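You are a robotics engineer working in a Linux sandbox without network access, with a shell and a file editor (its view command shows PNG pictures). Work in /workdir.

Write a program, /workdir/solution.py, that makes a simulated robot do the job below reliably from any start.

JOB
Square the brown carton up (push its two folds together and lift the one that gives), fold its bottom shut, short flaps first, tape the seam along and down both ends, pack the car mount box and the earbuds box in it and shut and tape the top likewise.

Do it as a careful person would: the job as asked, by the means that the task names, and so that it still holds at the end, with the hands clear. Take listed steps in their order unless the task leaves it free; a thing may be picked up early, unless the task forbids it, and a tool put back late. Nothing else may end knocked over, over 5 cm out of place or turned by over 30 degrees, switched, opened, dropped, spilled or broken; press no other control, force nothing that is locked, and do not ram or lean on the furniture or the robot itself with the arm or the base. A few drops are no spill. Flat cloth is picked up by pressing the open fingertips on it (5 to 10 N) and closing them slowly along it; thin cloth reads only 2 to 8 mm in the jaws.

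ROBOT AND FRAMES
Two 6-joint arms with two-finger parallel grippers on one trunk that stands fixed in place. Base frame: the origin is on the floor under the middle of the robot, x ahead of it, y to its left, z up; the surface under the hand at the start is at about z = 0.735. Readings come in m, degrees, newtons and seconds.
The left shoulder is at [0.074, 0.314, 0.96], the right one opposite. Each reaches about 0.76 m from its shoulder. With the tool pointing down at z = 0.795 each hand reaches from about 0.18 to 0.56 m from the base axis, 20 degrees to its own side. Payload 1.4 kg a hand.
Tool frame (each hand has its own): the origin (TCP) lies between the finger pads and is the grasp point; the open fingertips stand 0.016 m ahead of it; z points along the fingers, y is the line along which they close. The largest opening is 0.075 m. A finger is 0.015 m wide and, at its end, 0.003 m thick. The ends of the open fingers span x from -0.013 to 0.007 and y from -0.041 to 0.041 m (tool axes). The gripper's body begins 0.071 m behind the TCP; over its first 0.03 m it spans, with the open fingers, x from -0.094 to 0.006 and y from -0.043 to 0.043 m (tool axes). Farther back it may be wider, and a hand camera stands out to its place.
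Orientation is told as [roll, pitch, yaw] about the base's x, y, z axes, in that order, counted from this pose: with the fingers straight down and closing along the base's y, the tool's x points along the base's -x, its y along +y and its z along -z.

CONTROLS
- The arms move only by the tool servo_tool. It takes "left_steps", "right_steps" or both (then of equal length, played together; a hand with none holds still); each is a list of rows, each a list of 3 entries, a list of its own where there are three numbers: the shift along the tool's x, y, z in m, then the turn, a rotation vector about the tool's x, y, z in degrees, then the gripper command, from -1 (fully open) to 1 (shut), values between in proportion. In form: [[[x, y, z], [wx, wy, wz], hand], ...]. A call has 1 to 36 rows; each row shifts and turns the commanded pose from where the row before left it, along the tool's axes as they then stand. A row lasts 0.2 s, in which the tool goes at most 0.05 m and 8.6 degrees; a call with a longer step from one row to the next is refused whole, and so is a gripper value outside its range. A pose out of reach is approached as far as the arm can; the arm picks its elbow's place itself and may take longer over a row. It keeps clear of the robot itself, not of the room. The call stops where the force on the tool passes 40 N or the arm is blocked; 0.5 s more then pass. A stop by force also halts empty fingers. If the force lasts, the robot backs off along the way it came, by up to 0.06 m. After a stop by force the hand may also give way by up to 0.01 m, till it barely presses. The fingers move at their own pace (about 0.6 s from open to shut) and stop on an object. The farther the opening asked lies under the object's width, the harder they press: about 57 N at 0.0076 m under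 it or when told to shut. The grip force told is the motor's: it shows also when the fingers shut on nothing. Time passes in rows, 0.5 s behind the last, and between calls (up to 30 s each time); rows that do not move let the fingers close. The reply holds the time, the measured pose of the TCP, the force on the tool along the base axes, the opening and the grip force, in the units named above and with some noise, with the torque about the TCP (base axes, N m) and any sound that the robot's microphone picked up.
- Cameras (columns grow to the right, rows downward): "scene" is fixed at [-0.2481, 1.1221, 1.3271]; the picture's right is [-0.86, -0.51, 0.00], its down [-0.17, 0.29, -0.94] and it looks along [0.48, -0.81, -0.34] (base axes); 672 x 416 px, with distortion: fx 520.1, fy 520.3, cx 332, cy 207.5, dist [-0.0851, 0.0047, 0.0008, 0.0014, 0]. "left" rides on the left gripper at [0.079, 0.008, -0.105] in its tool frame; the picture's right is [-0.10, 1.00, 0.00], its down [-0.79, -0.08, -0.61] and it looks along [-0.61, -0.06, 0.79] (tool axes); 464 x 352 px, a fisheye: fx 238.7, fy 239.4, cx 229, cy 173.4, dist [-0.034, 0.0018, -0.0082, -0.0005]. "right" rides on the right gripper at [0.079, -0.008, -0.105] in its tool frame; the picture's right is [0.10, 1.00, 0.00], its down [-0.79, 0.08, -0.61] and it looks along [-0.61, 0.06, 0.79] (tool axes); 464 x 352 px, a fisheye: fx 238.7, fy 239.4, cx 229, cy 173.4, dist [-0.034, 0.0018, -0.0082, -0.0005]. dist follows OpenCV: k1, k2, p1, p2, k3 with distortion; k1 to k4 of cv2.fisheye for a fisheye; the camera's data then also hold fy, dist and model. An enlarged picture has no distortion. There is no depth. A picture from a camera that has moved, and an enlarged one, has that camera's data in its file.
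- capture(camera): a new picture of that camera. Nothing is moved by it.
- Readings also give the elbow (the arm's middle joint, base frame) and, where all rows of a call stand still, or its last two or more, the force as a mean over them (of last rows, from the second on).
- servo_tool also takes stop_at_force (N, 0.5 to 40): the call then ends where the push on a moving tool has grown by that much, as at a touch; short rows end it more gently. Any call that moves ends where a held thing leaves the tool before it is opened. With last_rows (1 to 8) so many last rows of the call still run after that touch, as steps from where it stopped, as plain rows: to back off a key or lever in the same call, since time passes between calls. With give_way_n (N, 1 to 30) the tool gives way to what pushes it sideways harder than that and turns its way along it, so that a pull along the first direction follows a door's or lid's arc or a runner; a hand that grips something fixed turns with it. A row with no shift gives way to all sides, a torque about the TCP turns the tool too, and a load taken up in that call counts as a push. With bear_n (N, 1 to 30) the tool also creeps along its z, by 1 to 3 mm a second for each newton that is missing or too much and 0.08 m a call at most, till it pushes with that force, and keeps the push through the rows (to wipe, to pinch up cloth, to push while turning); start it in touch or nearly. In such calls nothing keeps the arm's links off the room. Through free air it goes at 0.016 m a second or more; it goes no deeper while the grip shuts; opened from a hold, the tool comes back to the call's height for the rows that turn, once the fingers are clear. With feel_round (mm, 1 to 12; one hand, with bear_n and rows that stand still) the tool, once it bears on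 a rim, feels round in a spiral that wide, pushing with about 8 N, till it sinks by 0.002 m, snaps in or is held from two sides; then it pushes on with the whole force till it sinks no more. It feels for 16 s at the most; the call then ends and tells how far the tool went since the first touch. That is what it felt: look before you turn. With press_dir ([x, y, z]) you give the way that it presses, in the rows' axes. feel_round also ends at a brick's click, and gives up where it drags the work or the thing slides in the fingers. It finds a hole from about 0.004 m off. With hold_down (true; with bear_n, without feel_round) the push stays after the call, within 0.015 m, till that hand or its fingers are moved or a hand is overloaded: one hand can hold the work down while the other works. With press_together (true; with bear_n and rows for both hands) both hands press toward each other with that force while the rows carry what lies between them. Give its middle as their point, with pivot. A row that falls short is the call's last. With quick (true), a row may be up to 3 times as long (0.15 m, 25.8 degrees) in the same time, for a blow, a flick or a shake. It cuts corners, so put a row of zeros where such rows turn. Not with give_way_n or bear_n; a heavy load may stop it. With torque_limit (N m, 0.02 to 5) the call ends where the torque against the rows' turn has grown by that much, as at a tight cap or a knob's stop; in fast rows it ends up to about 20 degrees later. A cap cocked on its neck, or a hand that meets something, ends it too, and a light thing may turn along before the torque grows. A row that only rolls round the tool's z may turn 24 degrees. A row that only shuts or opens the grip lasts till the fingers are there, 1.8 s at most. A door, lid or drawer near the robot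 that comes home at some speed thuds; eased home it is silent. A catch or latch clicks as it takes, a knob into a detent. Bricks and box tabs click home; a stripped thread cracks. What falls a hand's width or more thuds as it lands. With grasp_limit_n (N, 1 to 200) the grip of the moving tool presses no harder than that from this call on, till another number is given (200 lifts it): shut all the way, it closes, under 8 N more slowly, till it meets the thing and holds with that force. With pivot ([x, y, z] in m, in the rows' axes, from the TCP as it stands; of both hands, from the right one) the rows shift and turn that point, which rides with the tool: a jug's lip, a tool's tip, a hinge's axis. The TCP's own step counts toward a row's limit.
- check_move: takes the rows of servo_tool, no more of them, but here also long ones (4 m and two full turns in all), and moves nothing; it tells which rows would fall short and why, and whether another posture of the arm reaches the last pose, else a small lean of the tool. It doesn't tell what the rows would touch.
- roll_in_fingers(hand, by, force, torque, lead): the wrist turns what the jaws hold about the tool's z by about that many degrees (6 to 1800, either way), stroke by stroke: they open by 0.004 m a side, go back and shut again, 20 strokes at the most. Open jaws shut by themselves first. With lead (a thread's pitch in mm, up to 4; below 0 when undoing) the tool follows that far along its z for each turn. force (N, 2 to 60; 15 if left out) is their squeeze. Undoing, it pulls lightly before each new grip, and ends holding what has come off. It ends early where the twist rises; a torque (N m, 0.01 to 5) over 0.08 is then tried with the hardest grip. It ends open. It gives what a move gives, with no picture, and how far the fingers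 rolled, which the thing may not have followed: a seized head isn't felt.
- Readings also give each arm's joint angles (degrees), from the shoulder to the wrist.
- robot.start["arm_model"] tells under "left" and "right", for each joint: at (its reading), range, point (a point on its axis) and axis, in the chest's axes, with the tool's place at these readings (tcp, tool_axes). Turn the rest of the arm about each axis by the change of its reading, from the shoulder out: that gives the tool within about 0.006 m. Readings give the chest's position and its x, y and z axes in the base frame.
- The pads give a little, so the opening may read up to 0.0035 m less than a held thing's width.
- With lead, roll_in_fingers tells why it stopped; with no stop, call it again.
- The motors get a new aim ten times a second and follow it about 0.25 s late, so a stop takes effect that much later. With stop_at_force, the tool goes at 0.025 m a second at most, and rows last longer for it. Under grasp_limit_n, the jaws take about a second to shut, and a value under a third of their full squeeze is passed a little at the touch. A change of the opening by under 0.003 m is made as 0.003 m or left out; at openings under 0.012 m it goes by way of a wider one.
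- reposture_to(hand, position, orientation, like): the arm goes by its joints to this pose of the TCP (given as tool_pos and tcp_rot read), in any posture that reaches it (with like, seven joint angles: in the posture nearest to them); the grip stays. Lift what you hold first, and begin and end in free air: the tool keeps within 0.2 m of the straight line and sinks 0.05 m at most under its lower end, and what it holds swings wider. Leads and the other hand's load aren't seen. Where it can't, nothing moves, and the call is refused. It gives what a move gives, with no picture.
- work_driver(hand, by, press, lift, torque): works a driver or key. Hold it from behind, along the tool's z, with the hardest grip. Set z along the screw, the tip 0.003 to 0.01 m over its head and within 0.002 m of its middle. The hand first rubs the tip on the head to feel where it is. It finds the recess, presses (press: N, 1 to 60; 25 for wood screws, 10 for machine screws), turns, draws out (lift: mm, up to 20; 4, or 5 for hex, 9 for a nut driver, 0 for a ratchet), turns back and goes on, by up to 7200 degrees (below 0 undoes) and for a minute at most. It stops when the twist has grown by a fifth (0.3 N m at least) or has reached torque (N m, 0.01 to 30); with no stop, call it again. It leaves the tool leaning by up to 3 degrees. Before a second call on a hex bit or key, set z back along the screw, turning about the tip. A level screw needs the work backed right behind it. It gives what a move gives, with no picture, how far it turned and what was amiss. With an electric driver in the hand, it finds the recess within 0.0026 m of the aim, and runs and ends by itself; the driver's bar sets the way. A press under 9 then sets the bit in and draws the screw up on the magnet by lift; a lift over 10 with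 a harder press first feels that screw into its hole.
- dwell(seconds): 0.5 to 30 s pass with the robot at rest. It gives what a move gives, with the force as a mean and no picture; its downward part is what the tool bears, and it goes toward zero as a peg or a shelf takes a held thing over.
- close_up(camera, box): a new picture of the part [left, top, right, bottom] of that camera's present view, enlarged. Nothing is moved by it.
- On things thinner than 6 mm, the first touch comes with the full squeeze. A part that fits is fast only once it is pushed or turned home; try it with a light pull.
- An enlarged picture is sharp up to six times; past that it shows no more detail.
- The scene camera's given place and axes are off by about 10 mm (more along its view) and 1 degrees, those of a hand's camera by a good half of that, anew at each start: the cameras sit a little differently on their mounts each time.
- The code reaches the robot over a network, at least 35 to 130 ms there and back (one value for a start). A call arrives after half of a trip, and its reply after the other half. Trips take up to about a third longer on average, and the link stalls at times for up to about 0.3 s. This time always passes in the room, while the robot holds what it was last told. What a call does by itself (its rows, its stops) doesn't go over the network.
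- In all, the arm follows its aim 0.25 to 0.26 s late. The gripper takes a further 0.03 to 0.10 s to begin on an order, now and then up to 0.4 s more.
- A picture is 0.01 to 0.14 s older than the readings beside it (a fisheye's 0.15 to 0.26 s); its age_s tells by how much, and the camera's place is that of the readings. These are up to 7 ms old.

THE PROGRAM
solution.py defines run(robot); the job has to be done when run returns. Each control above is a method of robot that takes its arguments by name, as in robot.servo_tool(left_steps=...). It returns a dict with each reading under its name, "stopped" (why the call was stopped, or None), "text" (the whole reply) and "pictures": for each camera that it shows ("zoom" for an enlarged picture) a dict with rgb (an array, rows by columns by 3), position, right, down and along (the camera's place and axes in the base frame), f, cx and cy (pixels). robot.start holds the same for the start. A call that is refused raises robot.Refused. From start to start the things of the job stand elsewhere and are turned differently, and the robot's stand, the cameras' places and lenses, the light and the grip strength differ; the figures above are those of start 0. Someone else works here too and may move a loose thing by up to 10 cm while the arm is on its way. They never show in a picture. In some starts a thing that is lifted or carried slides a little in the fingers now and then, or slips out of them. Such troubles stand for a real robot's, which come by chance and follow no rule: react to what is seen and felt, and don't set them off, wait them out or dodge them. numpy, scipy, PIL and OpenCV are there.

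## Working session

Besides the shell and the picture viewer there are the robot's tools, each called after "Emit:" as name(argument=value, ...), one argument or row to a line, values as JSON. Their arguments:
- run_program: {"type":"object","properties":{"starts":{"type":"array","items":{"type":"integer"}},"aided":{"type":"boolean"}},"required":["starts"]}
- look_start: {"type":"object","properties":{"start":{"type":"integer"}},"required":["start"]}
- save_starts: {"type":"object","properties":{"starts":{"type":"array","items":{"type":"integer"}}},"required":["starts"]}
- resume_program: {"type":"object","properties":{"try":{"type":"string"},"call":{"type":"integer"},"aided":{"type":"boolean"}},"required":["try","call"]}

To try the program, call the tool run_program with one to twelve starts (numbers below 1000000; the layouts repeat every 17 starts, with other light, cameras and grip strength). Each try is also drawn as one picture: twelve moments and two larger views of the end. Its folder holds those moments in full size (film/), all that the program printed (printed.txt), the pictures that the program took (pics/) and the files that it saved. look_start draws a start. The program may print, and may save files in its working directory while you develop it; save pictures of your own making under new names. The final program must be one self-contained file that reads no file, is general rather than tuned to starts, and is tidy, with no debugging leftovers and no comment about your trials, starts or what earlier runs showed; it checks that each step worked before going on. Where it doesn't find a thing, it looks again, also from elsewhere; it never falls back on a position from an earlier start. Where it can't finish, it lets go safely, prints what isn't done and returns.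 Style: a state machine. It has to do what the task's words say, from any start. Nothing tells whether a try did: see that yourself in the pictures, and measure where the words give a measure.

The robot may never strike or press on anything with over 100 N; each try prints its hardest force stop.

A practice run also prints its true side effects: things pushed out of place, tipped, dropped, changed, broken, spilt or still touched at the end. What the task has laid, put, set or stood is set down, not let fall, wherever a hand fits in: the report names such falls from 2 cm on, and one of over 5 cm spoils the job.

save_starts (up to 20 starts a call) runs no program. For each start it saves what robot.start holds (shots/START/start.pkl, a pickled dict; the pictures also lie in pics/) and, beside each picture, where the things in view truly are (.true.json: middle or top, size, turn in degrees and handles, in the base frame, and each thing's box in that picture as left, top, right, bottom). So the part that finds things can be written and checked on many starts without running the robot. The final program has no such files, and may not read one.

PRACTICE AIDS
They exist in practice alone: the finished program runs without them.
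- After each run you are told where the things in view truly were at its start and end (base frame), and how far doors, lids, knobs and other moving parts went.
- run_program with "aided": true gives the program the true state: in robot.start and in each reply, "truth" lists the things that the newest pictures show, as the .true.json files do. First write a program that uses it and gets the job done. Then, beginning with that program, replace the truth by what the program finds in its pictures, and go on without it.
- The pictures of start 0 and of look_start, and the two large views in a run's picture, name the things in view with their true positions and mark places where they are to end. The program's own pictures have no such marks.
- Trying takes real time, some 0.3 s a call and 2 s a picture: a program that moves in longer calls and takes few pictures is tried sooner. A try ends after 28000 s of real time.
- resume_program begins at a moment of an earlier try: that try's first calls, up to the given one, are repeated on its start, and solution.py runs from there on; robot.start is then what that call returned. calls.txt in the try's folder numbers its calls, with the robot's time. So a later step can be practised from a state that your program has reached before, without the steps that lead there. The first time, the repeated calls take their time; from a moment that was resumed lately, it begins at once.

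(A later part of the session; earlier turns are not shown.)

Emit:
run_program(
  starts=[1,2,3,6,8,9,10,11,12,14,15,16],
  aided=true,
)

```text
start 1: the program ran to its end; ended at 457 s after 265 calls; force stops 0; side effects: none; picture: runs/090_start1/film.png
truly, at the start (base frame, m): brown carton middle [0.494, -0.053, 0.743], turned -80.0 degrees; car mount box middle [0.368, 0.131, 0.765], turned 159.0 degrees; brown carton inside top [0.45, -0.06, 0.819], turned -80.0 degrees; earbuds box middle [0.564, 0.208, 0.757], turned -107.0 degrees; brown carton front bottom flap middle [0.407, -0.068, 0.743], turned to 0.0 degrees (shut 90.0, open 0.0); brown carton left bottom flap middle [0.405, -0.032, 0.749], turned to 0.0 degrees (shut 90.0, open 0.0); brown carton back bottom flap middle [0.432, -0.216, 0.752], turned to 0.0 degrees (shut 90.0, open 0.0); brown carton left wall middle [0.489, -0.018, 0.749], turned to 2.0 degrees (shut 90.0, open 0.0); brown carton back wall middle [0.52, -0.201, 0.752], turned to 178.0 degrees (shut 90.0, open 0.0); packing board middle [0.543, -0.145, 0.738], turned -90.0 degrees; brown carton left top flap middle [0.572, -0.004, 0.749], turned to 0.0 degrees (shut 90.0, open 0.0); brown carton front top flap middle [0.582, -0.038, 0.743], turned to 0.0 degrees (shut 90.0, open 0.0); brown carton back top flap middle [0.607, -0.186, 0.752], turned to 0.0 degrees (shut 90.0, open 0.0)
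truly, at the end (base frame, m): brown carton middle [0.374, -0.044, 0.867], turned -83.0 degrees; car mount box middle [0.377, 0.225, 0.765], turned -89.0 degrees; brown carton inside top [0.45, -0.034, 0.912], turned -83.0 degrees; earbuds box middle [0.548, 0.236, 0.757], turned -180.0 degrees; brown carton right wall middle [0.465, -0.146, 0.867], turned to 89.1 degrees (shut 90.0, open 0.0); brown carton right bottom flap middle [0.46, -0.109, 0.91], turned to 96.6 degrees (shut 90.0, open 0.0); red tape gun middle [0.45, -0.349, 0.77], turned 52.0 degrees; brown carton right top flap middle [0.464, -0.147, 0.782], turned to -1.2 degrees (shut 90.0, open 0.0); brown carton left wall middle [0.436, 0.075, 0.867], turned to 89.1 degrees (shut 90.0, open 0.0); brown carton front bottom flap middle [0.412, -0.039, 0.918], turned to 90.7 degrees (shut 90.0, open 0.0); brown carton left bottom flap middle [0.44, 0.038, 0.908], turned to 99.5 degrees (shut 90.0, open 0.0); brown carton front top flap middle [0.372, -0.045, 0.779], turned to -2.9 degrees (shut 90.0, open 0.0); brown carton back bottom flap middle [0.489, -0.032, 0.917], turned to 90.6 degrees (shut 90.0, open 0.0); brown carton left top flap middle [0.436, 0.075, 0.782], turned to 1.2 degrees (shut 90.0, open 0.0); packing board middle [0.543, -0.144, 0.738], turned -90.0 degrees; brown carton back wall middle [0.527, -0.027, 0.867], turned to 90.9 degrees (shut 90.0, open 0.0)
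truly, parts that move: brown carton front bottom flap turns from 90 (shut) to 0 (open) degrees: 0 at the start, -13.9 to 90.8 on the way, 90.7 at the end; brown carton left bottom flap turns from 90 (shut) to 0 (open) degrees: 0 at the start, 0 to 164.8 on the way, 99.5 at the end; brown carton back bottom flap turns from 90 (shut) to 0 (open) degrees: 0 at the start, -14.5 to 90.7 on the way, 90.6 at the end; brown carton left wall turns from 90 (shut) to 0 (open) degrees: 2 at the start, 2 to 135 on the way, 89.1 at the end; brown carton back wall turns from 90 (shut) to 0 (open) degrees: 178 at the start, 45 to 178 on the way, 90.9 at the end; brown carton left top flap turns from 90 (shut) to 0 (open) degrees: 0 at the start, 0 to 3 on the way, 1.2 at the end; brown carton front top flap turns from 90 (shut) to 0 (open) degrees: 0 at the start, -13.8 to 8.2 on the way, -2.9 at the end; brown carton back top flap turns from 90 (shut) to 0 (open) degrees: 0 at the start, -0.1 to 19.4 on the way, 7.7 at the end

start 2: the program ran to its end; ended at 642 s after 404 calls; force stops 0; side effects: none; picture: runs/090_start2/film.png
truly, at the start (base frame, m): brown carton middle [0.44, -0.005, 0.743], turned -91.0 degrees; car mount box middle [0.344, 0.224, 0.765], turned 51.0 degrees; brown carton inside top [0.395, -0.004, 0.819], turned -91.0 degrees; earbuds box middle [0.566, 0.289, 0.757], turned 146.0 degrees; brown carton back bottom flap middle [0.349, -0.153, 0.752], turned to 0.0 degrees (shut 90.0, open 0.0); brown carton front bottom flap middle [0.351, -0.003, 0.743], turned to 0.0 degrees (shut 90.0, open 0.0); brown carton left bottom flap middle [0.355, 0.032, 0.749], turned to 0.0 degrees (shut 90.0, open 0.0); brown carton back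 wall middle [0.438, -0.155, 0.752], turned to 178.0 degrees (shut 90.0, open 0.0); brown carton left wall middle [0.44, 0.03, 0.749], turned to 2.0 degrees (shut 90.0, open 0.0); packing board middle [0.489, -0.08, 0.738], turned -91.0 degrees; brown carton back top flap middle [0.527, -0.156, 0.752], turned to 0.0 degrees (shut 90.0, open 0.0); brown carton left top flap middle [0.525, 0.029, 0.749], turned to 0.0 degrees (shut 90.0, open 0.0); brown carton front top flap middle [0.529, -0.006, 0.743], turned to 0.0 degrees (shut 90.0, open 0.0)
truly, at the end (base frame, m): brown carton middle [0.315, 0.015, 0.793], turned 90.0 degrees; car mount box middle [0.279, 0.279, 0.765], turned 85.0 degrees; earbuds box middle [0.548, 0.305, 0.757], turned 180.0 degrees; brown carton right top flap middle [0.391, 0.13, 0.878], turned to 0.0 degrees (shut 90.0, open 0.0); brown carton left top flap middle [0.393, -0.093, 0.878], turned to 1.0 degrees (shut 90.0, open 0.0); brown carton right wall middle [0.392, 0.13, 0.793], turned to 87.5 degrees (shut 90.0, open 0.0); brown carton left wall middle [0.393, -0.093, 0.793], turned to 87.5 degrees (shut 90.0, open 0.0); red tape gun middle [0.49, -0.427, 0.77], turned 9.0 degrees; brown carton front top flap middle [0.316, 0.015, 0.882], turned to 1.0 degrees (shut 90.0, open 0.0); brown carton right bottom flap middle [0.393, 0.093, 0.752], turned to 97.5 degrees (shut 90.0, open 0.0); brown carton back top flap middle [0.469, 0.022, 0.882], turned to -0.4 degrees (shut 90.0, open 0.0); brown carton left bottom flap middle [0.391, -0.056, 0.752], turned to 98.0 degrees (shut 90.0, open 0.0); packing board middle [0.489, -0.08, 0.738], turned -91.0 degrees; brown carton back wall middle [0.469, 0.022, 0.793], turned to 92.5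 degrees (shut 90.0, open 0.0); brown carton front bottom flap middle [0.353, 0.015, 0.743], turned to 90.5 degrees (shut 90.0, open 0.0); brown carton back bottom flap middle [0.431, 0.022, 0.743], turned to 90.5 degrees (shut 90.0, open 0.0)
truly, parts that move: brown carton back bottom flap turns from 90 (shut) to 0 (open) degrees: 0 at the start, -16 to 90.6 on the way, 90.5 at the end; brown carton front bottom flap turns from 90 (shut) to 0 (open) degrees: 0 at the start, -8.2 to 90.6 on the way, 90.5 at the end; brown carton left bottom flap turns from 90 (shut) to 0 (open) degrees: 0 at the start, 0 to 166.8 on the way, 98 at the end; brown carton back wall turns from 90 (shut) to 0 (open) degrees: 178 at the start, 45 to 178 on the way, 92.5 at the end; brown carton left wall turns from 90 (shut) to 0 (open) degrees: 2 at the start, 2 to 135 on the way, 87.5 at the end; brown carton back top flap turns from 90 (shut) to 0 (open) degrees: 0 at the start, -11.7 to 9.2 on the way, -0.4 at the end; brown carton left top flap turns from 90 (shut) to 0 (open) degrees: 0 at the start, 0 to 2.6 on the way, 1 at the end; brown carton front top flap turns from 90 (shut) to 0 (open) degrees: 0 at the start, -3.8 to 8.2 on the way, 1 at the end

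start 3: the program ran to its end; ended at 366 s after 234 calls; force stops 1, the hardest at 46 N; side effects: earbuds box was dropped, not set down; picture: runs/090_start3/film.png
truly, at the start (base frame, m): brown carton middle [0.328, -0.148, 0.743], turned -90.0 degrees; car mount box middle [0.257, 0.044, 0.765], turned -131.0 degrees; brown carton inside top [0.284, -0.148, 0.819], turned -90.0 degrees; earbuds box middle [0.46, 0.151, 0.757], turned 121.0 degrees; brown carton back wall middle [0.329, -0.298, 0.752], turned to 178.0 degrees (shut 90.0, open 0.0); packing board middle [0.378, -0.223, 0.738], turned -90.0 degrees; brown carton back bottom flap middle [0.24, -0.298, 0.752], turned to 0.0 degrees (shut 90.0, open 0.0); brown carton back top flap middle [0.417, -0.297, 0.752], turned to 0.0 degrees (shut 90.0, open 0.0); brown carton left wall middle [0.328, -0.113, 0.749], turned to 2.0 degrees (shut 90.0, open 0.0); brown carton front bottom flap middle [0.24, -0.148, 0.743], turned to 0.0 degrees (shut 90.0, open 0.0); brown carton front top flap middle [0.417, -0.148, 0.743], turned to 0.0 degrees (shut 90.0, open 0.0); brown carton left bottom flap middle [0.243, -0.113, 0.749], turned to 0.0 degrees (shut 90.0, open 0.0); brown carton left top flap middle [0.413, -0.112, 0.749], turned to 0.0 degrees (shut 90.0, open 0.0); short pink lead middle [0.419, 0.588, 0.737]; narrow pink plug middle [0.502, 0.569, 0.739], turned -90.0 degrees; short blue lead middle [0.419, 0.673, 0.737]
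truly, at the end (base frame, m): brown carton middle [0.446, -0.084, 0.846], turned -20.0 degrees; car mount box middle [0.303, 0.22, 0.765], turned -90.0 degrees; earbuds box middle [0.471, 0.222, 0.757], turned 91.0 degrees; brown carton left bottom flap middle [0.451, -0.176, 0.943], turned to 11.9 degrees (shut 90.0, open 0.0); brown carton front bottom flap middle [0.414, -0.167, 0.846], turned to -2.1 degrees (shut 90.0, open 0.0); packing board middle [0.379, -0.222, 0.738], turned -90.0 degrees; brown carton left wall middle [0.48, -0.097, 0.951], turned to 68.5 degrees (shut 90.0, open 0.0); brown carton back bottom flap middle [0.56, -0.221, 0.848], turned to -1.3 degrees (shut 90.0, open 0.0); brown carton right bottom flap middle [0.526, -0.204, 0.743], turned to 0.9 degrees (shut 90.0, open 0.0); brown carton back wall middle [0.59, -0.137, 0.848], turned to 111.5 degrees (shut 90.0, open 0.0); brown carton left top flap middle [0.509, -0.017, 0.95], turned to 1.4 degrees (shut 90.0, open 0.0); red tape gun middle [0.373, -0.574, 0.77], turned 10.0 degrees; brown carton front top flap middle [0.471, 0.001, 0.844], turned to -8.9 degrees (shut 90.0, open 0.0); brown carton right wall middle [0.556, -0.124, 0.743], turned to 68.5 degrees (shut 90.0, open 0.0); short pink lead middle [0.419, 0.588, 0.737]; narrow pink plug middle [0.502, 0.569, 0.739], turned -90.0 degrees
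truly, parts that move: brown carton back wall turns from 90 (shut) to 0 (open) degrees: 178 at the start, 45 to 178 on the way, 111.5 at the end; brown carton back bottom flap turns from 90 (shut) to 0 (open) degrees: 0 at the start, -15.1 to 8.8 on the way, -1.3 at the end; brown carton back top flap turns from 90 (shut) to 0 (open) degrees: 0 at the start, -0.3 to 12.3 on the way, -0.3 at the end; brown carton left wall turns from 90 (shut) to 0 (open) degrees: 2 at the start, 2 to 135 on the way, 68.5 at the end; brown carton front bottom flap turns from 90 (shut) to 0 (open) degrees: 0 at the start, -33.5 to 0.5 on the way, -2.1 at the end; brown carton front top flap turns from 90 (shut) to 0 (open) degrees: 0 at the start, -22.5 to 9.2 on the way, -8.9 at the end; brown carton left bottom flap turns from 90 (shut) to 0 (open) degrees: 0 at the start, 0 to 32.7 on the way, 11.9 at the end; brown carton left top flap turns from 90 (shut) to 0 (open) degrees: 0 at the start, 0 to 2.5 on the way, 1.4 at the end

start 6: the program ran to its end; ended at 697 s after 456 calls; force stops 0; side effects: mount box on the floor; picture: runs/090_start6/film.png
truly, at the start (base frame, m): brown carton middle [0.494, -0.051, 0.743], turned -91.0 degrees; car mount box middle [0.302, 0.129, 0.765], turned 174.0 degrees; brown carton inside top [0.45, -0.05, 0.819], turned -91.0 degrees; earbuds box middle [0.431, 0.185, 0.757], turned 5.0 degrees; brown carton back bottom flap middle [0.402, -0.199, 0.752], turned to 0.0 degrees (shut 90.0, open 0.0); brown carton left bottom flap middle [0.41, -0.014, 0.749], turned to 0.0 degrees (shut 90.0, open 0.0); brown carton front bottom flap middle [0.405, -0.049, 0.743], turned to 0.0 degrees (shut 90.0, open 0.0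); brown carton right bottom flap middle [0.405, -0.235, 0.745], turned to -0.0 degrees (shut 90.0, open 0.0); brown carton left wall middle [0.495, -0.016, 0.749], turned to 2.0 degrees (shut 90.0, open 0.0); brown carton back wall middle [0.491, -0.201, 0.752], turned to 178.0 degrees (shut 90.0, open 0.0); packing board middle [0.485, -0.13, 0.738], turned -90.0 degrees; brown carton left top flap middle [0.58, -0.018, 0.749], turned to 0.0 degrees (shut 90.0, open 0.0); brown carton back top flap middle [0.58, -0.203, 0.752], turned to 0.0 degrees (shut 90.0, open 0.0); brown carton front top flap middle [0.583, -0.053, 0.743], turned to 0.0 degrees (shut 90.0, open 0.0)
truly, at the end (base frame, m): brown carton middle [0.306, 0.018, 0.793], turned 91.0 degrees; car mount box middle [0.024, 0.507, 0.027], turned -31.0 degrees; brown carton inside top [0.383, 0.019, 0.749], turned 91.0 degrees; earbuds box middle [0.456, 0.225, 0.757], turned 90.0 degrees; brown carton right top flap middle [0.381, 0.132, 0.878], turned to 0.1 degrees (shut 90.0, open 0.0); brown carton left top flap middle [0.385, -0.091, 0.878], turned to 1.0 degrees (shut 90.0, open 0.0); brown carton right wall middle [0.381, 0.133, 0.793], turned to 88.9 degrees (shut 90.0, open 0.0); brown carton left wall middle [0.385, -0.091, 0.793], turned to 88.9 degrees (shut 90.0, open 0.0); brown carton front top flap middle [0.307, 0.018, 0.882], turned to 1.1 degrees (shut 90.0, open 0.0); brown carton right bottom flap middle [0.382, 0.095, 0.752], turned to 98.0 degrees (shut 90.0, open 0.0); brown carton back top flap middle [0.46, 0.023, 0.882], turned to -0.0 degrees (shut 90.0, open 0.0); red tape gun middle [0.485, -0.478, 0.77], turned 11.0 degrees; packing board middle [0.485, -0.13, 0.738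], turned -90.0 degrees; brown carton left bottom flap middle [0.384, -0.054, 0.753], turned to 99.8 degrees (shut 90.0, open 0.0); brown carton back wall middle [0.46, 0.023, 0.793], turned to 91.1 degrees (shut 90.0, open 0.0); brown carton front bottom flap middle [0.344, 0.019, 0.743], turned to 90.8 degrees (shut 90.0, open 0.0)
truly, parts that move: brown carton back bottom flap turns from 90 (shut) to 0 (open) degrees: 0 at the start, -14.1 to 90.8 on the way, 90.7 at the end; brown carton left bottom flap turns from 90 (shut) to 0 (open) degrees: 0 at the start, 0 to 167.1 on the way, 99.8 at the end; brown carton front bottom flap turns from 90 (shut) to 0 (open) degrees: 0 at the start, -7.6 to 90.9 on the way, 90.8 at the end; brown carton right bottom flap turns from 90 (shut) to 0 (open) degrees: -0 at the start, -0 to 166.3 on the way, 98 at the end; brown carton left wall turns from 90 (shut) to 0 (open) degrees: 2 at the start, 2 to 135 on the way, 88.9 at the end; brown carton back wall turns from 90 (shut) to 0 (open) degrees: 178 at the start, 45 to 178 on the way, 91.1 at the end; brown carton left top flap turns from 90 (shut) to 0 (open) degrees: 0 at the start, 0 to 2.5 on the way, 1 at the end; brown carton back top flap turns from 90 (shut) to 0 (open) degrees: 0 at the start, -12.1 to 8.9 on the way, -0 at the end

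start 8: the program ran to its end; ended at 466 s after 240 calls; force stops 0; side effects: none; picture: runs/090_start8/film.png
truly, at the start (base frame, m): brown carton middle [0.475, 0.018, 0.743], turned -83.0 degrees; car mount box middle [0.473, 0.197, 0.765], turned -72.0 degrees; brown carton inside top [0.431, 0.012, 0.819], turned -83.0 degrees; earbuds box middle [0.594, 0.204, 0.757], turned 74.0 degrees; brown carton left bottom flap middle [0.386, 0.042, 0.749], turned to 0.0 degrees (shut 90.0, open 0.0); brown carton left wall middle [0.471, 0.053, 0.749], turned to 2.0 degrees (shut 90.0, open 0.0); brown carton front bottom flap middle [0.387, 0.007, 0.743], turned to 0.0 degrees (shut 90.0, open 0.0); red tape gun middle [0.531, -0.477, 0.77], turned 11.0 degrees; brown carton left top flap middle [0.555, 0.063, 0.749], turned to 0.0 degrees (shut 90.0, open 0.0); brown carton back bottom flap middle [0.405, -0.142, 0.752], turned to 0.0 degrees (shut 90.0, open 0.0); brown carton back wall middle [0.493, -0.131, 0.752], turned to 178.0 degrees (shut 90.0, open 0.0); packing board middle [0.531, -0.126, 0.738], turned -89.0 degrees
truly, at the end (base frame, m): brown carton middle [0.386, -0.038, 0.867], turned -89.0 degrees; car mount box middle [0.448, 0.247, 0.765], turned -91.0 degrees; brown carton inside top [0.463, -0.037, 0.912], turned -89.0 degrees; earbuds box middle [0.515, 0.408, 0.751], turned 92.0 degrees; brown carton right wall middle [0.465, -0.152, 0.867], turned to 87.4 degrees (shut 90.0, open 0.0); brown carton right bottom flap middle [0.466, -0.115, 0.906], turned to 102.6 degrees (shut 90.0, open 0.0); brown carton front bottom flap middle [0.387, -0.038, 0.956], turned to 1.1 degrees (shut 90.0, open 0.0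); brown carton right top flap middle [0.465, -0.152, 0.783], turned to 0.0 degrees (shut 90.0, open 0.0); brown carton left wall middle [0.462, 0.072, 0.867], turned to 87.4 degrees (shut 90.0, open 0.0); brown carton back bottom flap middle [0.52, -0.042, 0.951], turned to 31.3 degrees (shut 90.0, open 0.0); brown carton left bottom flap middle [0.461, 0.035, 0.906], turned to 102.3 degrees (shut 90.0, open 0.0); brown carton front top flap middle [0.387, -0.038, 0.779], turned to 0.2 degrees (shut 90.0, open 0.0); brown carton left top flap middle [0.462, 0.071, 0.783], turned to 1.1 degrees (shut 90.0, open 0.0); brown carton back wall middle [0.54, -0.042, 0.867], turned to 92.6 degrees (shut 90.0, open 0.0); red tape gun middle [0.531, -0.477, 0.77], turned 11.0 degrees; packing board middle [0.531, -0.126, 0.738], turned -89.0 degrees
truly, parts that move: brown carton left bottom flap turns from 90 (shut) to 0 (open) degrees: 0 at the start, 0 to 168.2 on the way, 102.3 at the end; brown carton left wall turns from 90 (shut) to 0 (open) degrees: 2 at the start, 2 to 135 on the way, 87.4 at the end; brown carton front bottom flap turns from 90 (shut) to 0 (open) degrees: 0 at the start, -5 to 2 on the way, 1.1 at the end; brown carton left top flap turns from 90 (shut) to 0 (open) degrees: 0 at the start, 0 to 3.2 on the way, 1.1 at the end; brown carton back bottom flap turns from 90 (shut) to 0 (open) degrees: 0 at the start, -14.4 to 76.6 on the way, 31.3 at the end; brown carton back wall turns from 90 (shut) to 0 (open) degrees: 178 at the start, 45 to 178 on the way, 92.6 at the end; brown carton back top flap turns from 90 (shut) to 0 (open) degrees: 0 at the start, -0.5 to 7.3 on the way, 1.6 at the end; brown carton right wall turns from 90 (shut) to 0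 (open) degrees: 2 at the start, 2 to 135 on the way, 87.4 at the end

start 9: the program ran to its end; ended at 748 s after 489 calls; force stops 0; side effects: none; picture: runs/090_start9/film.png
truly, at the start (base frame, m): brown carton middle [0.363, -0.016, 0.743], turned -76.0 degrees; car mount box middle [0.369, 0.296, 0.765], turned 50.0 degrees; brown carton inside top [0.32, -0.027, 0.819], turned -76.0 degrees; earbuds box middle [0.487, 0.193, 0.757], turned -43.0 degrees; brown carton left bottom flap middle [0.272, -0.003, 0.749], turned to 0.0 degrees (shut 90.0, open 0.0); brown carton front bottom flap middle [0.277, -0.038, 0.743], turned to 0.0 degrees (shut 90.0, open 0.0); brown carton left wall middle [0.354, 0.018, 0.749], turned to 2.0 degrees (shut 90.0, open 0.0); brown carton back bottom flap middle [0.314, -0.184, 0.752], turned to 0.0 degrees (shut 90.0, open 0.0); brown carton back wall middle [0.4, -0.161, 0.752], turned to 178.0 degrees (shut 90.0, open 0.0); brown carton left top flap middle [0.436, 0.039, 0.749], turned to 0.0 degrees (shut 90.0, open 0.0); packing board middle [0.432, -0.097, 0.738], turned -90.0 degrees; brown carton front top flap middle [0.449, 0.006, 0.743], turned to 0.0 degrees (shut 90.0, open 0.0); brown carton back top flap middle [0.486, -0.139, 0.752], turned to 0.0 degrees (shut 90.0, open 0.0); short pink lead middle [0.468, 0.688, 0.737]; short blue lead middle [0.468, 0.773, 0.737]; narrow pink plug middle [0.552, 0.669, 0.739], turned -90.0 degrees
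truly, at the end (base frame, m): brown carton middle [0.306, 0.025, 0.793], turned 88.0 degrees; car mount box middle [0.328, 0.34, 0.765], turned 50.0 degrees; earbuds box middle [0.465, 0.256, 0.757], turned -91.0 degrees; brown carton right top flap middle [0.387, 0.134, 0.878], turned to 0.0 degrees (shut 90.0, open 0.0); brown carton left top flap middle [0.379, -0.089, 0.878], turned to 1.0 degrees (shut 90.0, open 0.0); brown carton right wall middle [0.387, 0.134, 0.793], turned to 89.8 degrees (shut 90.0, open 0.0); red tape gun middle [0.431, -0.446, 0.77], turned 11.0 degrees; brown carton left wall middle [0.379, -0.089, 0.793], turned to 89.8 degrees (shut 90.0, open 0.0); brown carton front top flap middle [0.307, 0.025, 0.882], turned to 1.0 degrees (shut 90.0, open 0.0); brown carton right bottom flap middle [0.386, 0.097, 0.753], turned to 99.6 degrees (shut 90.0, open 0.0); brown carton back top flap middle [0.46, 0.02, 0.882], turned to -0.2 degrees (shut 90.0, open 0.0); packing board middle [0.433, -0.097, 0.738], turned -90.0 degrees; brown carton left bottom flap middle [0.38, -0.052, 0.753], turned to 100.3 degrees (shut 90.0, open 0.0); brown carton back wall middle [0.46, 0.02, 0.793], turned to 90.2 degrees (shut 90.0, open 0.0); brown carton front bottom flap middle [0.344, 0.024, 0.743], turned to 90.9 degrees (shut 90.0, open 0.0); brown carton back bottom flap middle [0.422, 0.021, 0.743], turned to 90.9 degrees (shut 90.0, open 0.0)
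truly, parts that move: brown carton left bottom flap turns from 90 (shut) to 0 (open) degrees: 0 at the start, 0 to 166.7 on the way, 100.3 at the end; brown carton front bottom flap turns from 90 (shut) to 0 (open) degrees: 0 at the start, -6.6 to 91.1 on the way, 90.9 at the end; brown carton left wall turns from 90 (shut) to 0 (open) degrees: 2 at the start, 2 to 135 on the way, 89.8 at the end; brown carton back bottom flap turns from 90 (shut) to 0 (open) degrees: 0 at the start, -14.3 to 91 on the way, 90.9 at the end; brown carton back wall turns from 90 (shut) to 0 (open) degrees: 178 at the start, 45 to 178 on the way, 90.2 at the end; brown carton left top flap turns from 90 (shut) to 0 (open) degrees: 0 at the start, 0 to 2.2 on the way, 1 at the end; brown carton front top flap turns from 90 (shut) to 0 (open) degrees: 0 at the start, -4.1 to 9.6 on the way, 1 at the end; brown carton back top flap turns from 90 (shut) to 0 (open) degrees: 0 at the start, -11.9 to 8.8 on the way, -0.2 at the end

start 10: the program ran to its end; ended at 725 s after 468 calls; force stops 0; side effects: mount box was dropped, not set down; car mount box was let fall 13 cm into its place; picture: runs/090_start10/film.png
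truly, at the start (base frame, m): brown carton middle [0.321, -0.188, 0.743], turned -11.0 degrees; car mount box middle [0.289, 0.134, 0.765], turned -74.0 degrees; brown carton inside top [0.312, -0.231, 0.819], turned -11.0 degrees; earbuds box middle [0.412, 0.028, 0.757], turned -9.0 degrees; brown carton left bottom flap middle [0.27, -0.264, 0.749], turned to 0.0 degrees (shut 90.0, open 0.0); brown carton front bottom flap middle [0.304, -0.275, 0.743], turned to 0.0 degrees (shut 90.0, open 0.0); brown carton left wall middle [0.286, -0.181, 0.749], turned to 2.0 degrees (shut 90.0, open 0.0); packing board middle [0.381, -0.247, 0.738], turned -90.0 degrees; brown carton left top flap middle [0.302, -0.098, 0.749], turned to 0.0 degrees (shut 90.0, open 0.0); brown carton back bottom flap middle [0.451, -0.303, 0.752], turned to 0.0 degrees (shut 90.0, open 0.0); brown carton front top flap middle [0.337, -0.1, 0.743], turned to 0.0 degrees (shut 90.0, open 0.0); brown carton back wall middle [0.468, -0.216, 0.752], turned to 178.0 degrees (shut 90.0, open 0.0); short pink lead middle [0.419, 0.538, 0.737]; brown carton back top flap middle [0.485, -0.129, 0.752], turned to 0.0 degrees (shut 90.0, open 0.0); brown carton right top flap middle [0.518, -0.139, 0.745], turned to -0.0 degrees (shut 90.0, open 0.0); narrow pink plug middle [0.502, 0.519, 0.739], turned -90.0 degrees
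truly, at the end (base frame, m): brown carton middle [0.314, 0.011, 0.793], turned 90.0 degrees; car mount box middle [0.278, 0.289, 0.759], turned -91.0 degrees; brown carton inside top [0.391, 0.011, 0.749], turned 90.0 degrees; earbuds box middle [0.421, 0.287, 0.751], turned 90.0 degrees; brown carton right top flap middle [0.39, 0.126, 0.878], turned to -0.0 degrees (shut 90.0, open 0.0); brown carton left top flap middle [0.391, -0.097, 0.878], turned to 1.0 degrees (shut 90.0, open 0.0); packing board middle [0.381, -0.246, 0.738], turned -90.0 degrees; brown carton right wall middle [0.391, 0.126, 0.793], turned to 87.6 degrees (shut 90.0, open 0.0); brown carton left wall middle [0.391, -0.097, 0.793], turned to 87.6 degrees (shut 90.0, open 0.0); brown carton front top flap middle [0.315, 0.011, 0.882], turned to 1.1 degrees (shut 90.0, open 0.0); brown carton right bottom flap middle [0.392, 0.088, 0.751], turned to 96.1 degrees (shut 90.0, open 0.0); brown carton back top flap middle [0.467, 0.017, 0.882], turned to -0.1 degrees (shut 90.0, open 0.0); brown carton left bottom flap middle [0.389, -0.06, 0.752], turned to 98.6 degrees (shut 90.0, open 0.0); short pink lead middle [0.419, 0.538, 0.737]; brown carton back wall middle [0.467, 0.017, 0.793], turned to 92.4 degrees (shut 90.0, open 0.0); red tape gun middle [0.369, -0.597, 0.77], turned 11.0 degrees
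truly, parts that move: brown carton left bottom flap turns from 90 (shut) to 0 (open) degrees: 0 at the start, 0 to 168.1 on the way, 98.6 at the end; brown carton front bottom flap turns from 90 (shut) to 0 (open) degrees: 0 at the start, -3.1 to 90.7 on the way, 90.5 at the end; brown carton left wall turns from 90 (shut) to 0 (open) degrees: 2 at the start, 2 to 135 on the way, 87.6 at the end; brown carton left top flap turns from 90 (shut) to 0 (open) degrees: 0 at the start, 0 to 3 on the way, 1 at the end; brown carton back bottom flap turns from 90 (shut) to 0 (open) degrees: 0 at the start, -15.6 to 90.6 on the way, 90.4 at the end; brown carton front top flap turns from 90 (shut) to 0 (open) degrees: 0 at the start, -2.7 to 9.4 on the way, 1.1 at the end; brown carton back wall turns from 90 (shut) to 0 (open) degrees: 178 at the start, 45 to 178 on the way, 92.4 at the end; brown carton back top flap turns from 90 (shut) to 0 (open) degrees: 0 at the start, -14 to 7.9 on the way, -0.1 at the end

start 11: the program ran to its end; ended at 733 s after 474 calls; force stops 0; side effects: none; picture: runs/090_start11/film.png
truly, at the start (base frame, m): brown carton middle [0.402, 0.007, 0.743], turned -86.0 degrees; car mount box middle [0.302, 0.176, 0.765], turned -105.0 degrees; brown carton inside top [0.357, 0.003, 0.819], turned -86.0 degrees; earbuds box middle [0.517, 0.202, 0.757], turned -61.0 degrees; brown carton back bottom flap middle [0.324, -0.149, 0.752], turned to 0.0 degrees (shut 90.0, open 0.0); brown carton front bottom flap middle [0.313, 0.0, 0.743], turned to 0.0 degrees (shut 90.0, open 0.0); brown carton back wall middle [0.413, -0.143, 0.752], turned to 178.0 degrees (shut 90.0, open 0.0); brown carton left bottom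 flap middle [0.315, 0.036, 0.749], turned to 0.0 degrees (shut 90.0, open 0.0); packing board middle [0.435, -0.145, 0.738], turned -90.0 degrees; brown carton left wall middle [0.399, 0.042, 0.749], turned to 2.0 degrees (shut 90.0, open 0.0); brown carton back top flap middle [0.502, -0.136, 0.752], turned to 0.0 degrees (shut 90.0, open 0.0); brown carton front top flap middle [0.491, 0.013, 0.743], turned to 0.0 degrees (shut 90.0, open 0.0); brown carton left top flap middle [0.484, 0.048, 0.749], turned to 0.0 degrees (shut 90.0, open 0.0); short pink lead middle [0.468, 0.638, 0.737]; short blue lead middle [0.468, 0.723, 0.737]; narrow pink plug middle [0.552, 0.619, 0.739], turned -90.0 degrees
truly, at the end (base frame, m): brown carton middle [0.314, 0.016, 0.793], turned 89.0 degrees; car mount box middle [0.262, 0.205, 0.765], turned -31.0 degrees; brown carton inside top [0.391, 0.015, 0.749], turned 89.0 degrees; earbuds box middle [0.525, 0.222, 0.757], turned -90.0 degrees; brown carton right top flap middle [0.392, 0.13, 0.878], turned to 0.0 degrees (shut 90.0, open 0.0); brown carton left top flap middle [0.39, -0.093, 0.878], turned to 1.0 degrees (shut 90.0, open 0.0); brown carton right wall middle [0.393, 0.13, 0.793], turned to 87.9 degrees (shut 90.0, open 0.0); brown carton left wall middle [0.39, -0.094, 0.793], turned to 87.9 degrees (shut 90.0, open 0.0); packing board middle [0.435, -0.145, 0.738], turned -90.0 degrees; red tape gun middle [0.423, -0.496, 0.77], turned 11.0 degrees; brown carton front top flap middle [0.315, 0.016, 0.882], turned to 1.0 degrees (shut 90.0, open 0.0); brown carton right bottom flap middle [0.393, 0.092, 0.751], turned to 96.9 degrees (shut 90.0, open 0.0); brown carton back top flap middle [0.468, 0.02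, 0.882], turned to -0.3 degrees (shut 90.0, open 0.0); brown carton left bottom flap middle [0.389, -0.056, 0.753], turned to 99.6 degrees (shut 90.0, open 0.0); brown carton back wall middle [0.468, 0.02, 0.793], turned to 92.1 degrees (shut 90.0, open 0.0); brown carton front bottom flap middle [0.352, 0.016, 0.743], turned to 90.6 degrees (shut 90.0, open 0.0)
truly, parts that move: brown carton back bottom flap turns from 90 (shut) to 0 (open) degrees: 0 at the start, -13.7 to 90.6 on the way, 90.5 at the end; brown carton front bottom flap turns from 90 (shut) to 0 (open) degrees: 0 at the start, -11.3 to 90.7 on the way, 90.6 at the end; brown carton back wall turns from 90 (shut) to 0 (open) degrees: 178 at the start, 45 to 178 on the way, 92.1 at the end; brown carton left bottom flap turns from 90 (shut) to 0 (open) degrees: 0 at the start, 0 to 168.2 on the way, 99.6 at the end; brown carton left wall turns from 90 (shut) to 0 (open) degrees: 2 at the start, 2 to 135 on the way, 87.9 at the end; brown carton back top flap turns from 90 (shut) to 0 (open) degrees: 0 at the start, -9.8 to 12.4 on the way, -0.3 at the end; brown carton front top flap turns from 90 (shut) to 0 (open) degrees: 0 at the start, -6.7 to 9.3 on the way, 1 at the end; brown carton left top flap turns from 90 (shut) to 0 (open) degrees: 0 at the start, 0 to 3.2 on the way, 1 at the end

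start 12: the program ran to its end; ended at 619 s after 384 calls; force stops 1, the hardest at 40 N; side effects: none; picture: runs/090_start12/film.png
truly, at the start (base frame, m): brown carton middle [0.327, -0.257, 0.743], turned -14.0 degrees; car mount box middle [0.261, 0.039, 0.765], turned 18.0 degrees; brown carton inside top [0.316, -0.3, 0.819], turned -14.0 degrees; earbuds box middle [0.416, -0.012, 0.757], turned -47.0 degrees; brown carton left bottom flap middle [0.272, -0.331, 0.749], turned to 0.0 degrees (shut 90.0, open 0.0); brown carton front bottom flap middle [0.305, -0.343, 0.743], turned to 0.0 degrees (shut 90.0, open 0.0); brown carton left wall middle [0.293, -0.249, 0.749], turned to 2.0 degrees (shut 90.0, open 0.0); packing board middle [0.387, -0.32, 0.738], turned -89.0 degrees; brown carton left top flap middle [0.313, -0.166, 0.749], turned to 0.0 degrees (shut 90.0, open 0.0); brown carton front top flap middle [0.348, -0.171, 0.743], turned to 0.0 degrees (shut 90.0, open 0.0); short pink lead middle [0.418, 0.488, 0.737]; brown carton back bottom flap middle [0.451, -0.38, 0.752], turned to 0.0 degrees (shut 90.0, open 0.0); brown carton back wall middle [0.472, -0.293, 0.752], turned to 178.0 degrees (shut 90.0, open 0.0); narrow pink plug middle [0.502, 0.469, 0.739], turned -90.0 degrees; brown carton back top flap middle [0.494, -0.207, 0.752], turned to 0.0 degrees (shut 90.0, open 0.0); wide pink plug middle [0.501, 0.509, 0.739], turned -90.0 degrees
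truly, at the end (base frame, m): brown carton middle [0.525, 0.072, 0.867], turned 91.0 degrees; car mount box middle [0.31, 0.216, 0.759], turned 90.0 degrees; brown carton inside top [0.448, 0.071, 0.912], turned 91.0 degrees; earbuds box middle [0.447, 0.215, 0.751], turned -91.0 degrees; brown carton right wall middle [0.446, 0.186, 0.867], turned to 87.6 degrees (shut 90.0, open 0.0); brown carton right bottom flap middle [0.445, 0.148, 0.908], turned to 99.9 degrees (shut 90.0, open 0.0); brown carton back bottom flap middle [0.409, 0.076, 0.918], turned to 90.5 degrees (shut 90.0, open 0.0); packing board middle [0.387, -0.32, 0.738], turned -89.0 degrees; brown carton back wall middle [0.371, 0.075, 0.867], turned to 92.4 degrees (shut 90.0, open 0.0); brown carton right top flap middle [0.446, 0.186, 0.783], turned to -0.0 degrees (shut 90.0, open 0.0); brown carton front bottom flap middle [0.487, 0.072, 0.918], turned to 90.6 degrees (shut 90.0, open 0.0); brown carton left wall middle [0.45, -0.038, 0.867], turned to 87.6 degrees (shut 90.0, open 0.0); brown carton back top flap middle [0.371, 0.075, 0.779], turned to 0.2 degrees (shut 90.0, open 0.0); brown carton left bottom flap middle [0.451, -0.001, 0.906], turned to 102.4 degrees (shut 90.0, open 0.0); short pink lead middle [0.418, 0.488, 0.737]; brown carton left top flap middle [0.45, -0.038, 0.783], turned to 0.6 degrees (shut 90.0, open 0.0)
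truly, parts that move: brown carton left bottom flap turns from 90 (shut) to 0 (open) degrees: 0 at the start, 0 to 169.5 on the way, 102.4 at the end; brown carton front bottom flap turns from 90 (shut) to 0 (open) degrees: 0 at the start, -1.5 to 90.7 on the way, 90.6 at the end; brown carton left wall turns from 90 (shut) to 0 (open) degrees: 2 at the start, 2 to 135 on the way, 87.6 at the end; brown carton left top flap turns from 90 (shut) to 0 (open) degrees: 0 at the start, -0.1 to 0.8 on the way, 0.6 at the end; brown carton front top flap turns from 90 (shut) to 0 (open) degrees: 0 at the start, -3.8 to 10 on the way, 0.4 at the end; brown carton back bottom flap turns from 90 (shut) to 0 (open) degrees: 0 at the start, -15 to 90.6 on the way, 90.5 at the end; brown carton back wall turns from 90 (shut) to 0 (open) degrees: 178 at the start, 45 to 178 on the way, 92.4 at the end; brown carton back top flap turns from 90 (shut) to 0 (open) degrees: 0 at the start, 0 to 8 on the way, 0.2 at the end

start 14: the program ran to its end; ended at 474 s after 255 calls; force stops 0; side effects: none; picture: runs/090_start14/film.png
truly, at the start (base frame, m): brown carton middle [0.368, -0.108, 0.743], turned -85.0 degrees; car mount box middle [0.334, 0.151, 0.765], turned -102.0 degrees; brown carton inside top [0.323, -0.111, 0.819], turned -85.0 degrees; earbuds box middle [0.473, 0.083, 0.757], turned 105.0 degrees; brown carton left bottom flap middle [0.28, -0.08, 0.749], turned to 0.0 degrees (shut 90.0, open 0.0); brown carton front bottom flap middle [0.279, -0.115, 0.743], turned to 0.0 degrees (shut 90.0, open 0.0); brown carton left wall middle [0.365, -0.073, 0.749], turned to 2.0 degrees (shut 90.0, open 0.0); brown carton back bottom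 flap middle [0.292, -0.265, 0.752], turned to 0.0 degrees (shut 90.0, open 0.0); brown carton back wall middle [0.38, -0.257, 0.752], turned to 178.0 degrees (shut 90.0, open 0.0); brown carton left top flap middle [0.449, -0.066, 0.749], turned to 0.0 degrees (shut 90.0, open 0.0); brown carton front top flap middle [0.456, -0.1, 0.743], turned to 0.0 degrees (shut 90.0, open 0.0); packing board middle [0.435, -0.246, 0.738], turned -91.0 degrees; brown carton back top flap middle [0.469, -0.25, 0.752], turned to 0.0 degrees (shut 90.0, open 0.0); short pink lead middle [0.468, 0.538, 0.737]; short blue lead middle [0.468, 0.623, 0.737]; narrow pink plug middle [0.552, 0.519, 0.739], turned -90.0 degrees
truly, at the end (base frame, m): brown carton middle [0.382, -0.043, 0.867], turned -84.0 degrees; car mount box middle [0.33, 0.295, 0.759], turned -90.0 degrees; brown carton inside top [0.459, -0.036, 0.912], turned -84.0 degrees; earbuds box middle [0.465, 0.284, 0.751], turned 90.0 degrees; brown carton right wall middle [0.47, -0.151, 0.867], turned to 87.4 degrees (shut 90.0, open 0.0); brown carton right bottom flap middle [0.468, -0.113, 0.906], turned to 102.5 degrees (shut 90.0, open 0.0); brown carton front bottom flap middle [0.381, -0.044, 0.956], turned to -1.3 degrees (shut 90.0, open 0.0); packing board middle [0.435, -0.245, 0.738], turned -91.0 degrees; brown carton left wall middle [0.448, 0.072, 0.867], turned to 87.4 degrees (shut 90.0, open 0.0); brown carton right top flap middle [0.47, -0.151, 0.783], turned to 0.0 degrees (shut 90.0, open 0.0); brown carton left bottom flap middle [0.45, 0.035, 0.906], turned to 102.2 degrees (shut 90.0, open 0.0); brown carton left top flap middle [0.448, 0.071, 0.783], turned to 1.1 degrees (shut 90.0, open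 0.0); brown carton back bottom flap middle [0.514, -0.037, 0.949], turned to 35.4 degrees (shut 90.0, open 0.0); brown carton front top flap middle [0.382, -0.043, 0.779], turned to -0.0 degrees (shut 90.0, open 0.0); brown carton back wall middle [0.536, -0.035, 0.867], turned to 92.6 degrees (shut 90.0, open 0.0); short pink lead middle [0.468, 0.538, 0.737]
truly, parts that move: brown carton left bottom flap turns from 90 (shut) to 0 (open) degrees: 0 at the start, 0 to 168.1 on the way, 102.2 at the end; brown carton front bottom flap turns from 90 (shut) to 0 (open) degrees: 0 at the start, -2.2 to 0.6 on the way, -1.3 at the end; brown carton left wall turns from 90 (shut) to 0 (open) degrees: 2 at the start, 2 to 135 on the way, 87.4 at the end; brown carton back bottom flap turns from 90 (shut) to 0 (open) degrees: 0 at the start, -14.8 to 85.7 on the way, 35.4 at the end; brown carton back wall turns from 90 (shut) to 0 (open) degrees: 178 at the start, 45 to 178 on the way, 92.6 at the end; brown carton left top flap turns from 90 (shut) to 0 (open) degrees: 0 at the start, 0 to 2.9 on the way, 1.1 at the end; brown carton front top flap turns from 90 (shut) to 0 (open) degrees: 0 at the start, -2.3 to 7.5 on the way, -0 at the end; brown carton back top flap turns from 90 (shut) to 0 (open) degrees: 0 at the start, 0 to 4.3 on the way, 1.6 at the end

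start 15: the program ran to its end; ended at 707 s after 440 calls; force stops 0; side effects: none; picture: runs/090_start15/film.png
truly, at the start (base frame, m): brown carton middle [0.418, -0.184, 0.743], turned -80.0 degrees; car mount box middle [0.355, 0.022, 0.765], turned 37.0 degrees; brown carton inside top [0.374, -0.191, 0.819], turned -80.0 degrees; earbuds box middle [0.466, 0.079, 0.757], turned 21.0 degrees; brown carton front bottom flap middle [0.331, -0.199, 0.743], turned to 0.0 degrees (shut 90.0, open 0.0); brown carton left bottom flap middle [0.329, -0.163, 0.749], turned to 0.0 degrees (shut 90.0, open 0.0); brown carton back bottom flap middle [0.356, -0.347, 0.752], turned to 0.0 degrees (shut 90.0, open 0.0); brown carton left wall middle [0.413, -0.149, 0.749], turned to 2.0 degrees (shut 90.0, open 0.0); packing board middle [0.445, -0.228, 0.738], turned -90.0 degrees; brown carton back wall middle [0.443, -0.332, 0.752], turned to 178.0 degrees (shut 90.0, open 0.0); brown carton front top flap middle [0.506, -0.169, 0.743], turned to 0.0 degrees (shut 90.0, open 0.0); brown carton left top flap middle [0.496, -0.135, 0.749], turned to 0.0 degrees (shut 90.0, open 0.0); brown carton back top flap middle [0.531, -0.317, 0.752], turned to 0.0 degrees (shut 90.0, open 0.0); short pink lead middle [0.469, 0.588, 0.737]; narrow pink plug middle [0.552, 0.569, 0.739], turned -90.0 degrees; short blue lead middle [0.469, 0.673, 0.737]
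truly, at the end (base frame, m): brown carton middle [0.299, 0.011, 0.793], turned 89.0 degrees; car mount box middle [0.278, 0.215, 0.765], turned 88.0 degrees; brown carton inside top [0.376, 0.009, 0.749], turned 89.0 degrees; earbuds box middle [0.547, 0.207, 0.757], turned 88.0 degrees; brown carton right top flap middle [0.379, 0.124, 0.878], turned to -0.0 degrees (shut 90.0, open 0.0); brown carton left top flap middle [0.373, -0.099, 0.878], turned to 0.9 degrees (shut 90.0, open 0.0); brown carton right wall middle [0.379, 0.124, 0.793], turned to 87.6 degrees (shut 90.0, open 0.0); brown carton left wall middle [0.373, -0.1, 0.793], turned to 87.6 degrees (shut 90.0, open 0.0); packing board middle [0.445, -0.228, 0.738], turned -90.0 degrees; brown carton front top flap middle [0.3, 0.011, 0.882], turned to 1.1 degrees (shut 90.0, open 0.0); brown carton right bottom flap middle [0.379, 0.086, 0.751], turned to 96.7 degrees (shut 90.0, open 0.0); brown carton back top flap middle [0.453, 0.013, 0.882], turned to -0.2 degrees (shut 90.0, open 0.0); brown carton left bottom flap middle [0.373, -0.062, 0.752], turned to 98.8 degrees (shut 90.0, open 0.0); brown carton back wall middle [0.453, 0.013, 0.793], turned to 92.4 degrees (shut 90.0, open 0.0); brown carton front bottom flap middle [0.337, 0.01, 0.743], turned to 90.5 degrees (shut 90.0, open 0.0); brown carton back bottom flap middle [0.415, 0.014, 0.743], turned to 90.4 degrees (shut 90.0, open 0.0)
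truly, parts that move: brown carton front bottom flap turns from 90 (shut) to 0 (open) degrees: 0 at the start, -1.5 to 90.6 on the way, 90.5 at the end; brown carton left bottom flap turns from 90 (shut) to 0 (open) degrees: 0 at the start, 0 to 168.1 on the way, 98.8 at the end; brown carton back bottom flap turns from 90 (shut) to 0 (open) degrees: 0 at the start, -14.3 to 90.6 on the way, 90.4 at the end; brown carton left wall turns from 90 (shut) to 0 (open) degrees: 2 at the start, 2 to 135 on the way, 87.6 at the end; brown carton back wall turns from 90 (shut) to 0 (open) degrees: 178 at the start, 45 to 178 on the way, 92.4 at the end; brown carton front top flap turns from 90 (shut) to 0 (open) degrees: 0 at the start, -2.5 to 10.1 on the way, 1.1 at the end; brown carton left top flap turns from 90 (shut) to 0 (open) degrees: 0 at the start, 0 to 3.3 on the way, 0.9 at the end; brown carton back top flap turns from 90 (shut) to 0 (open) degrees: 0 at the start, -12.1 to 10.2 on the way, -0.2 at the end

start 16: the program ran to its end; ended at 719 s after 455 calls; force stops 0; side effects: none; picture: runs/090_start16/film.png
truly, at the start (base frame, m): brown carton middle [0.378, -0.056, 0.743], turned -30.0 degrees; car mount box middle [0.293, 0.186, 0.765], turned 4.0 degrees; brown carton inside top [0.356, -0.095, 0.819], turned -30.0 degrees; earbuds box middle [0.478, 0.186, 0.757], turned -22.0 degrees; red tape gun middle [0.42, -0.529, 0.77], turned 10.0 degrees; short pink lead middle [0.468, 0.638, 0.737]; brown carton back bottom flap middle [0.464, -0.208, 0.752], turned to 0.0 degrees (shut 90.0, open 0.0); short blue lead middle [0.468, 0.723, 0.737]; narrow pink plug middle [0.552, 0.619, 0.739], turned -90.0 degrees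; packing board middle [0.425, -0.178, 0.738], turned -90.0 degrees; brown carton right bottom flap middle [0.497, -0.222, 0.745], turned to -0.0 degrees (shut 90.0, open 0.0); brown carton front bottom flap middle [0.334, -0.134, 0.743], turned to 0.0 degrees (shut 90.0, open 0.0); brown carton left bottom flap middle [0.305, -0.113, 0.749], turned to 0.0 degrees (shut 90.0, open 0.0); wide pink plug middle [0.551, 0.659, 0.739], turned -90.0 degrees; narrow blue plug middle [0.552, 0.704, 0.739], turned -90.0 degrees
truly, at the end (base frame, m): brown carton middle [0.299, 0.024, 0.793], turned 90.0 degrees; car mount box middle [0.359, 0.027, 0.769], turned 90.0 degrees; earbuds box middle [0.456, 0.223, 0.757], turned -89.0 degrees; brown carton right top flap middle [0.375, 0.139, 0.878], turned to 0.5 degrees (shut 90.0, open 0.0); brown carton left top flap middle [0.377, -0.084, 0.878], turned to 0.9 degrees (shut 90.0, open 0.0); brown carton right wall middle [0.375, 0.139, 0.793], turned to 87.7 degrees (shut 90.0, open 0.0); brown carton left wall middle [0.377, -0.085, 0.793], turned to 87.7 degrees (shut 90.0, open 0.0); packing board middle [0.425, -0.178, 0.738], turned -90.0 degrees; brown carton front top flap middle [0.299, 0.024, 0.882], turned to -0.6 degrees (shut 90.0, open 0.0); brown carton right bottom flap middle [0.377, 0.101, 0.751], turned to 97.1 degrees (shut 90.0, open 0.0); brown carton back top flap middle [0.452, 0.031, 0.882], turned to 0.4 degrees (shut 90.0, open 0.0); red tape gun middle [0.427, -0.525, 0.77], turned 11.0 degrees; brown carton left bottom flap middle [0.375, -0.047, 0.753], turned to 99.1 degrees (shut 90.0, open 0.0); brown carton back wall middle [0.453, 0.031, 0.793], turned to 92.3 degrees (shut 90.0, open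 0.0); brown carton front bottom flap middle [0.337, 0.024, 0.743], turned to 90.5 degrees (shut 90.0, open 0.0); brown carton back bottom flap middle [0.414, 0.03, 0.743], turned to 90.4 degrees (shut 90.0, open 0.0)
truly, parts that move: brown carton back bottom flap turns from 90 (shut) to 0 (open) degrees: 0 at the start, -14.3 to 90.6 on the way, 90.4 at the end; brown carton right bottom flap turns from 90 (shut) to 0 (open) degrees: -0 at the start, -0 to 166 on the way, 97.1 at the end; brown carton front bottom flap turns from 90 (shut) to 0 (open) degrees: 0 at the start, -3.9 to 90.7 on the way, 90.5 at the end; brown carton left bottom flap turns from 90 (shut) to 0 (open) degrees: 0 at the start, 0 to 168.3 on the way, 99.1 at the end; brown carton back wall turns from 90 (shut) to 0 (open) degrees: 178 at the start, 45 to 178 on the way, 92.3 at the end; brown carton back top flap turns from 90 (shut) to 0 (open) degrees: 0 at the start, -11.1 to 10.2 on the way, 0.4 at the end; brown carton right top flap turns from 90 (shut) to 0 (open) degrees: -0 at the start, -0 to 0.5 on the way, 0.5 at the end; brown carton left wall turns from 90 (shut) to 0 (open) degrees: 2 at the start, 2 to 135 on the way, 87.7 at the end
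```

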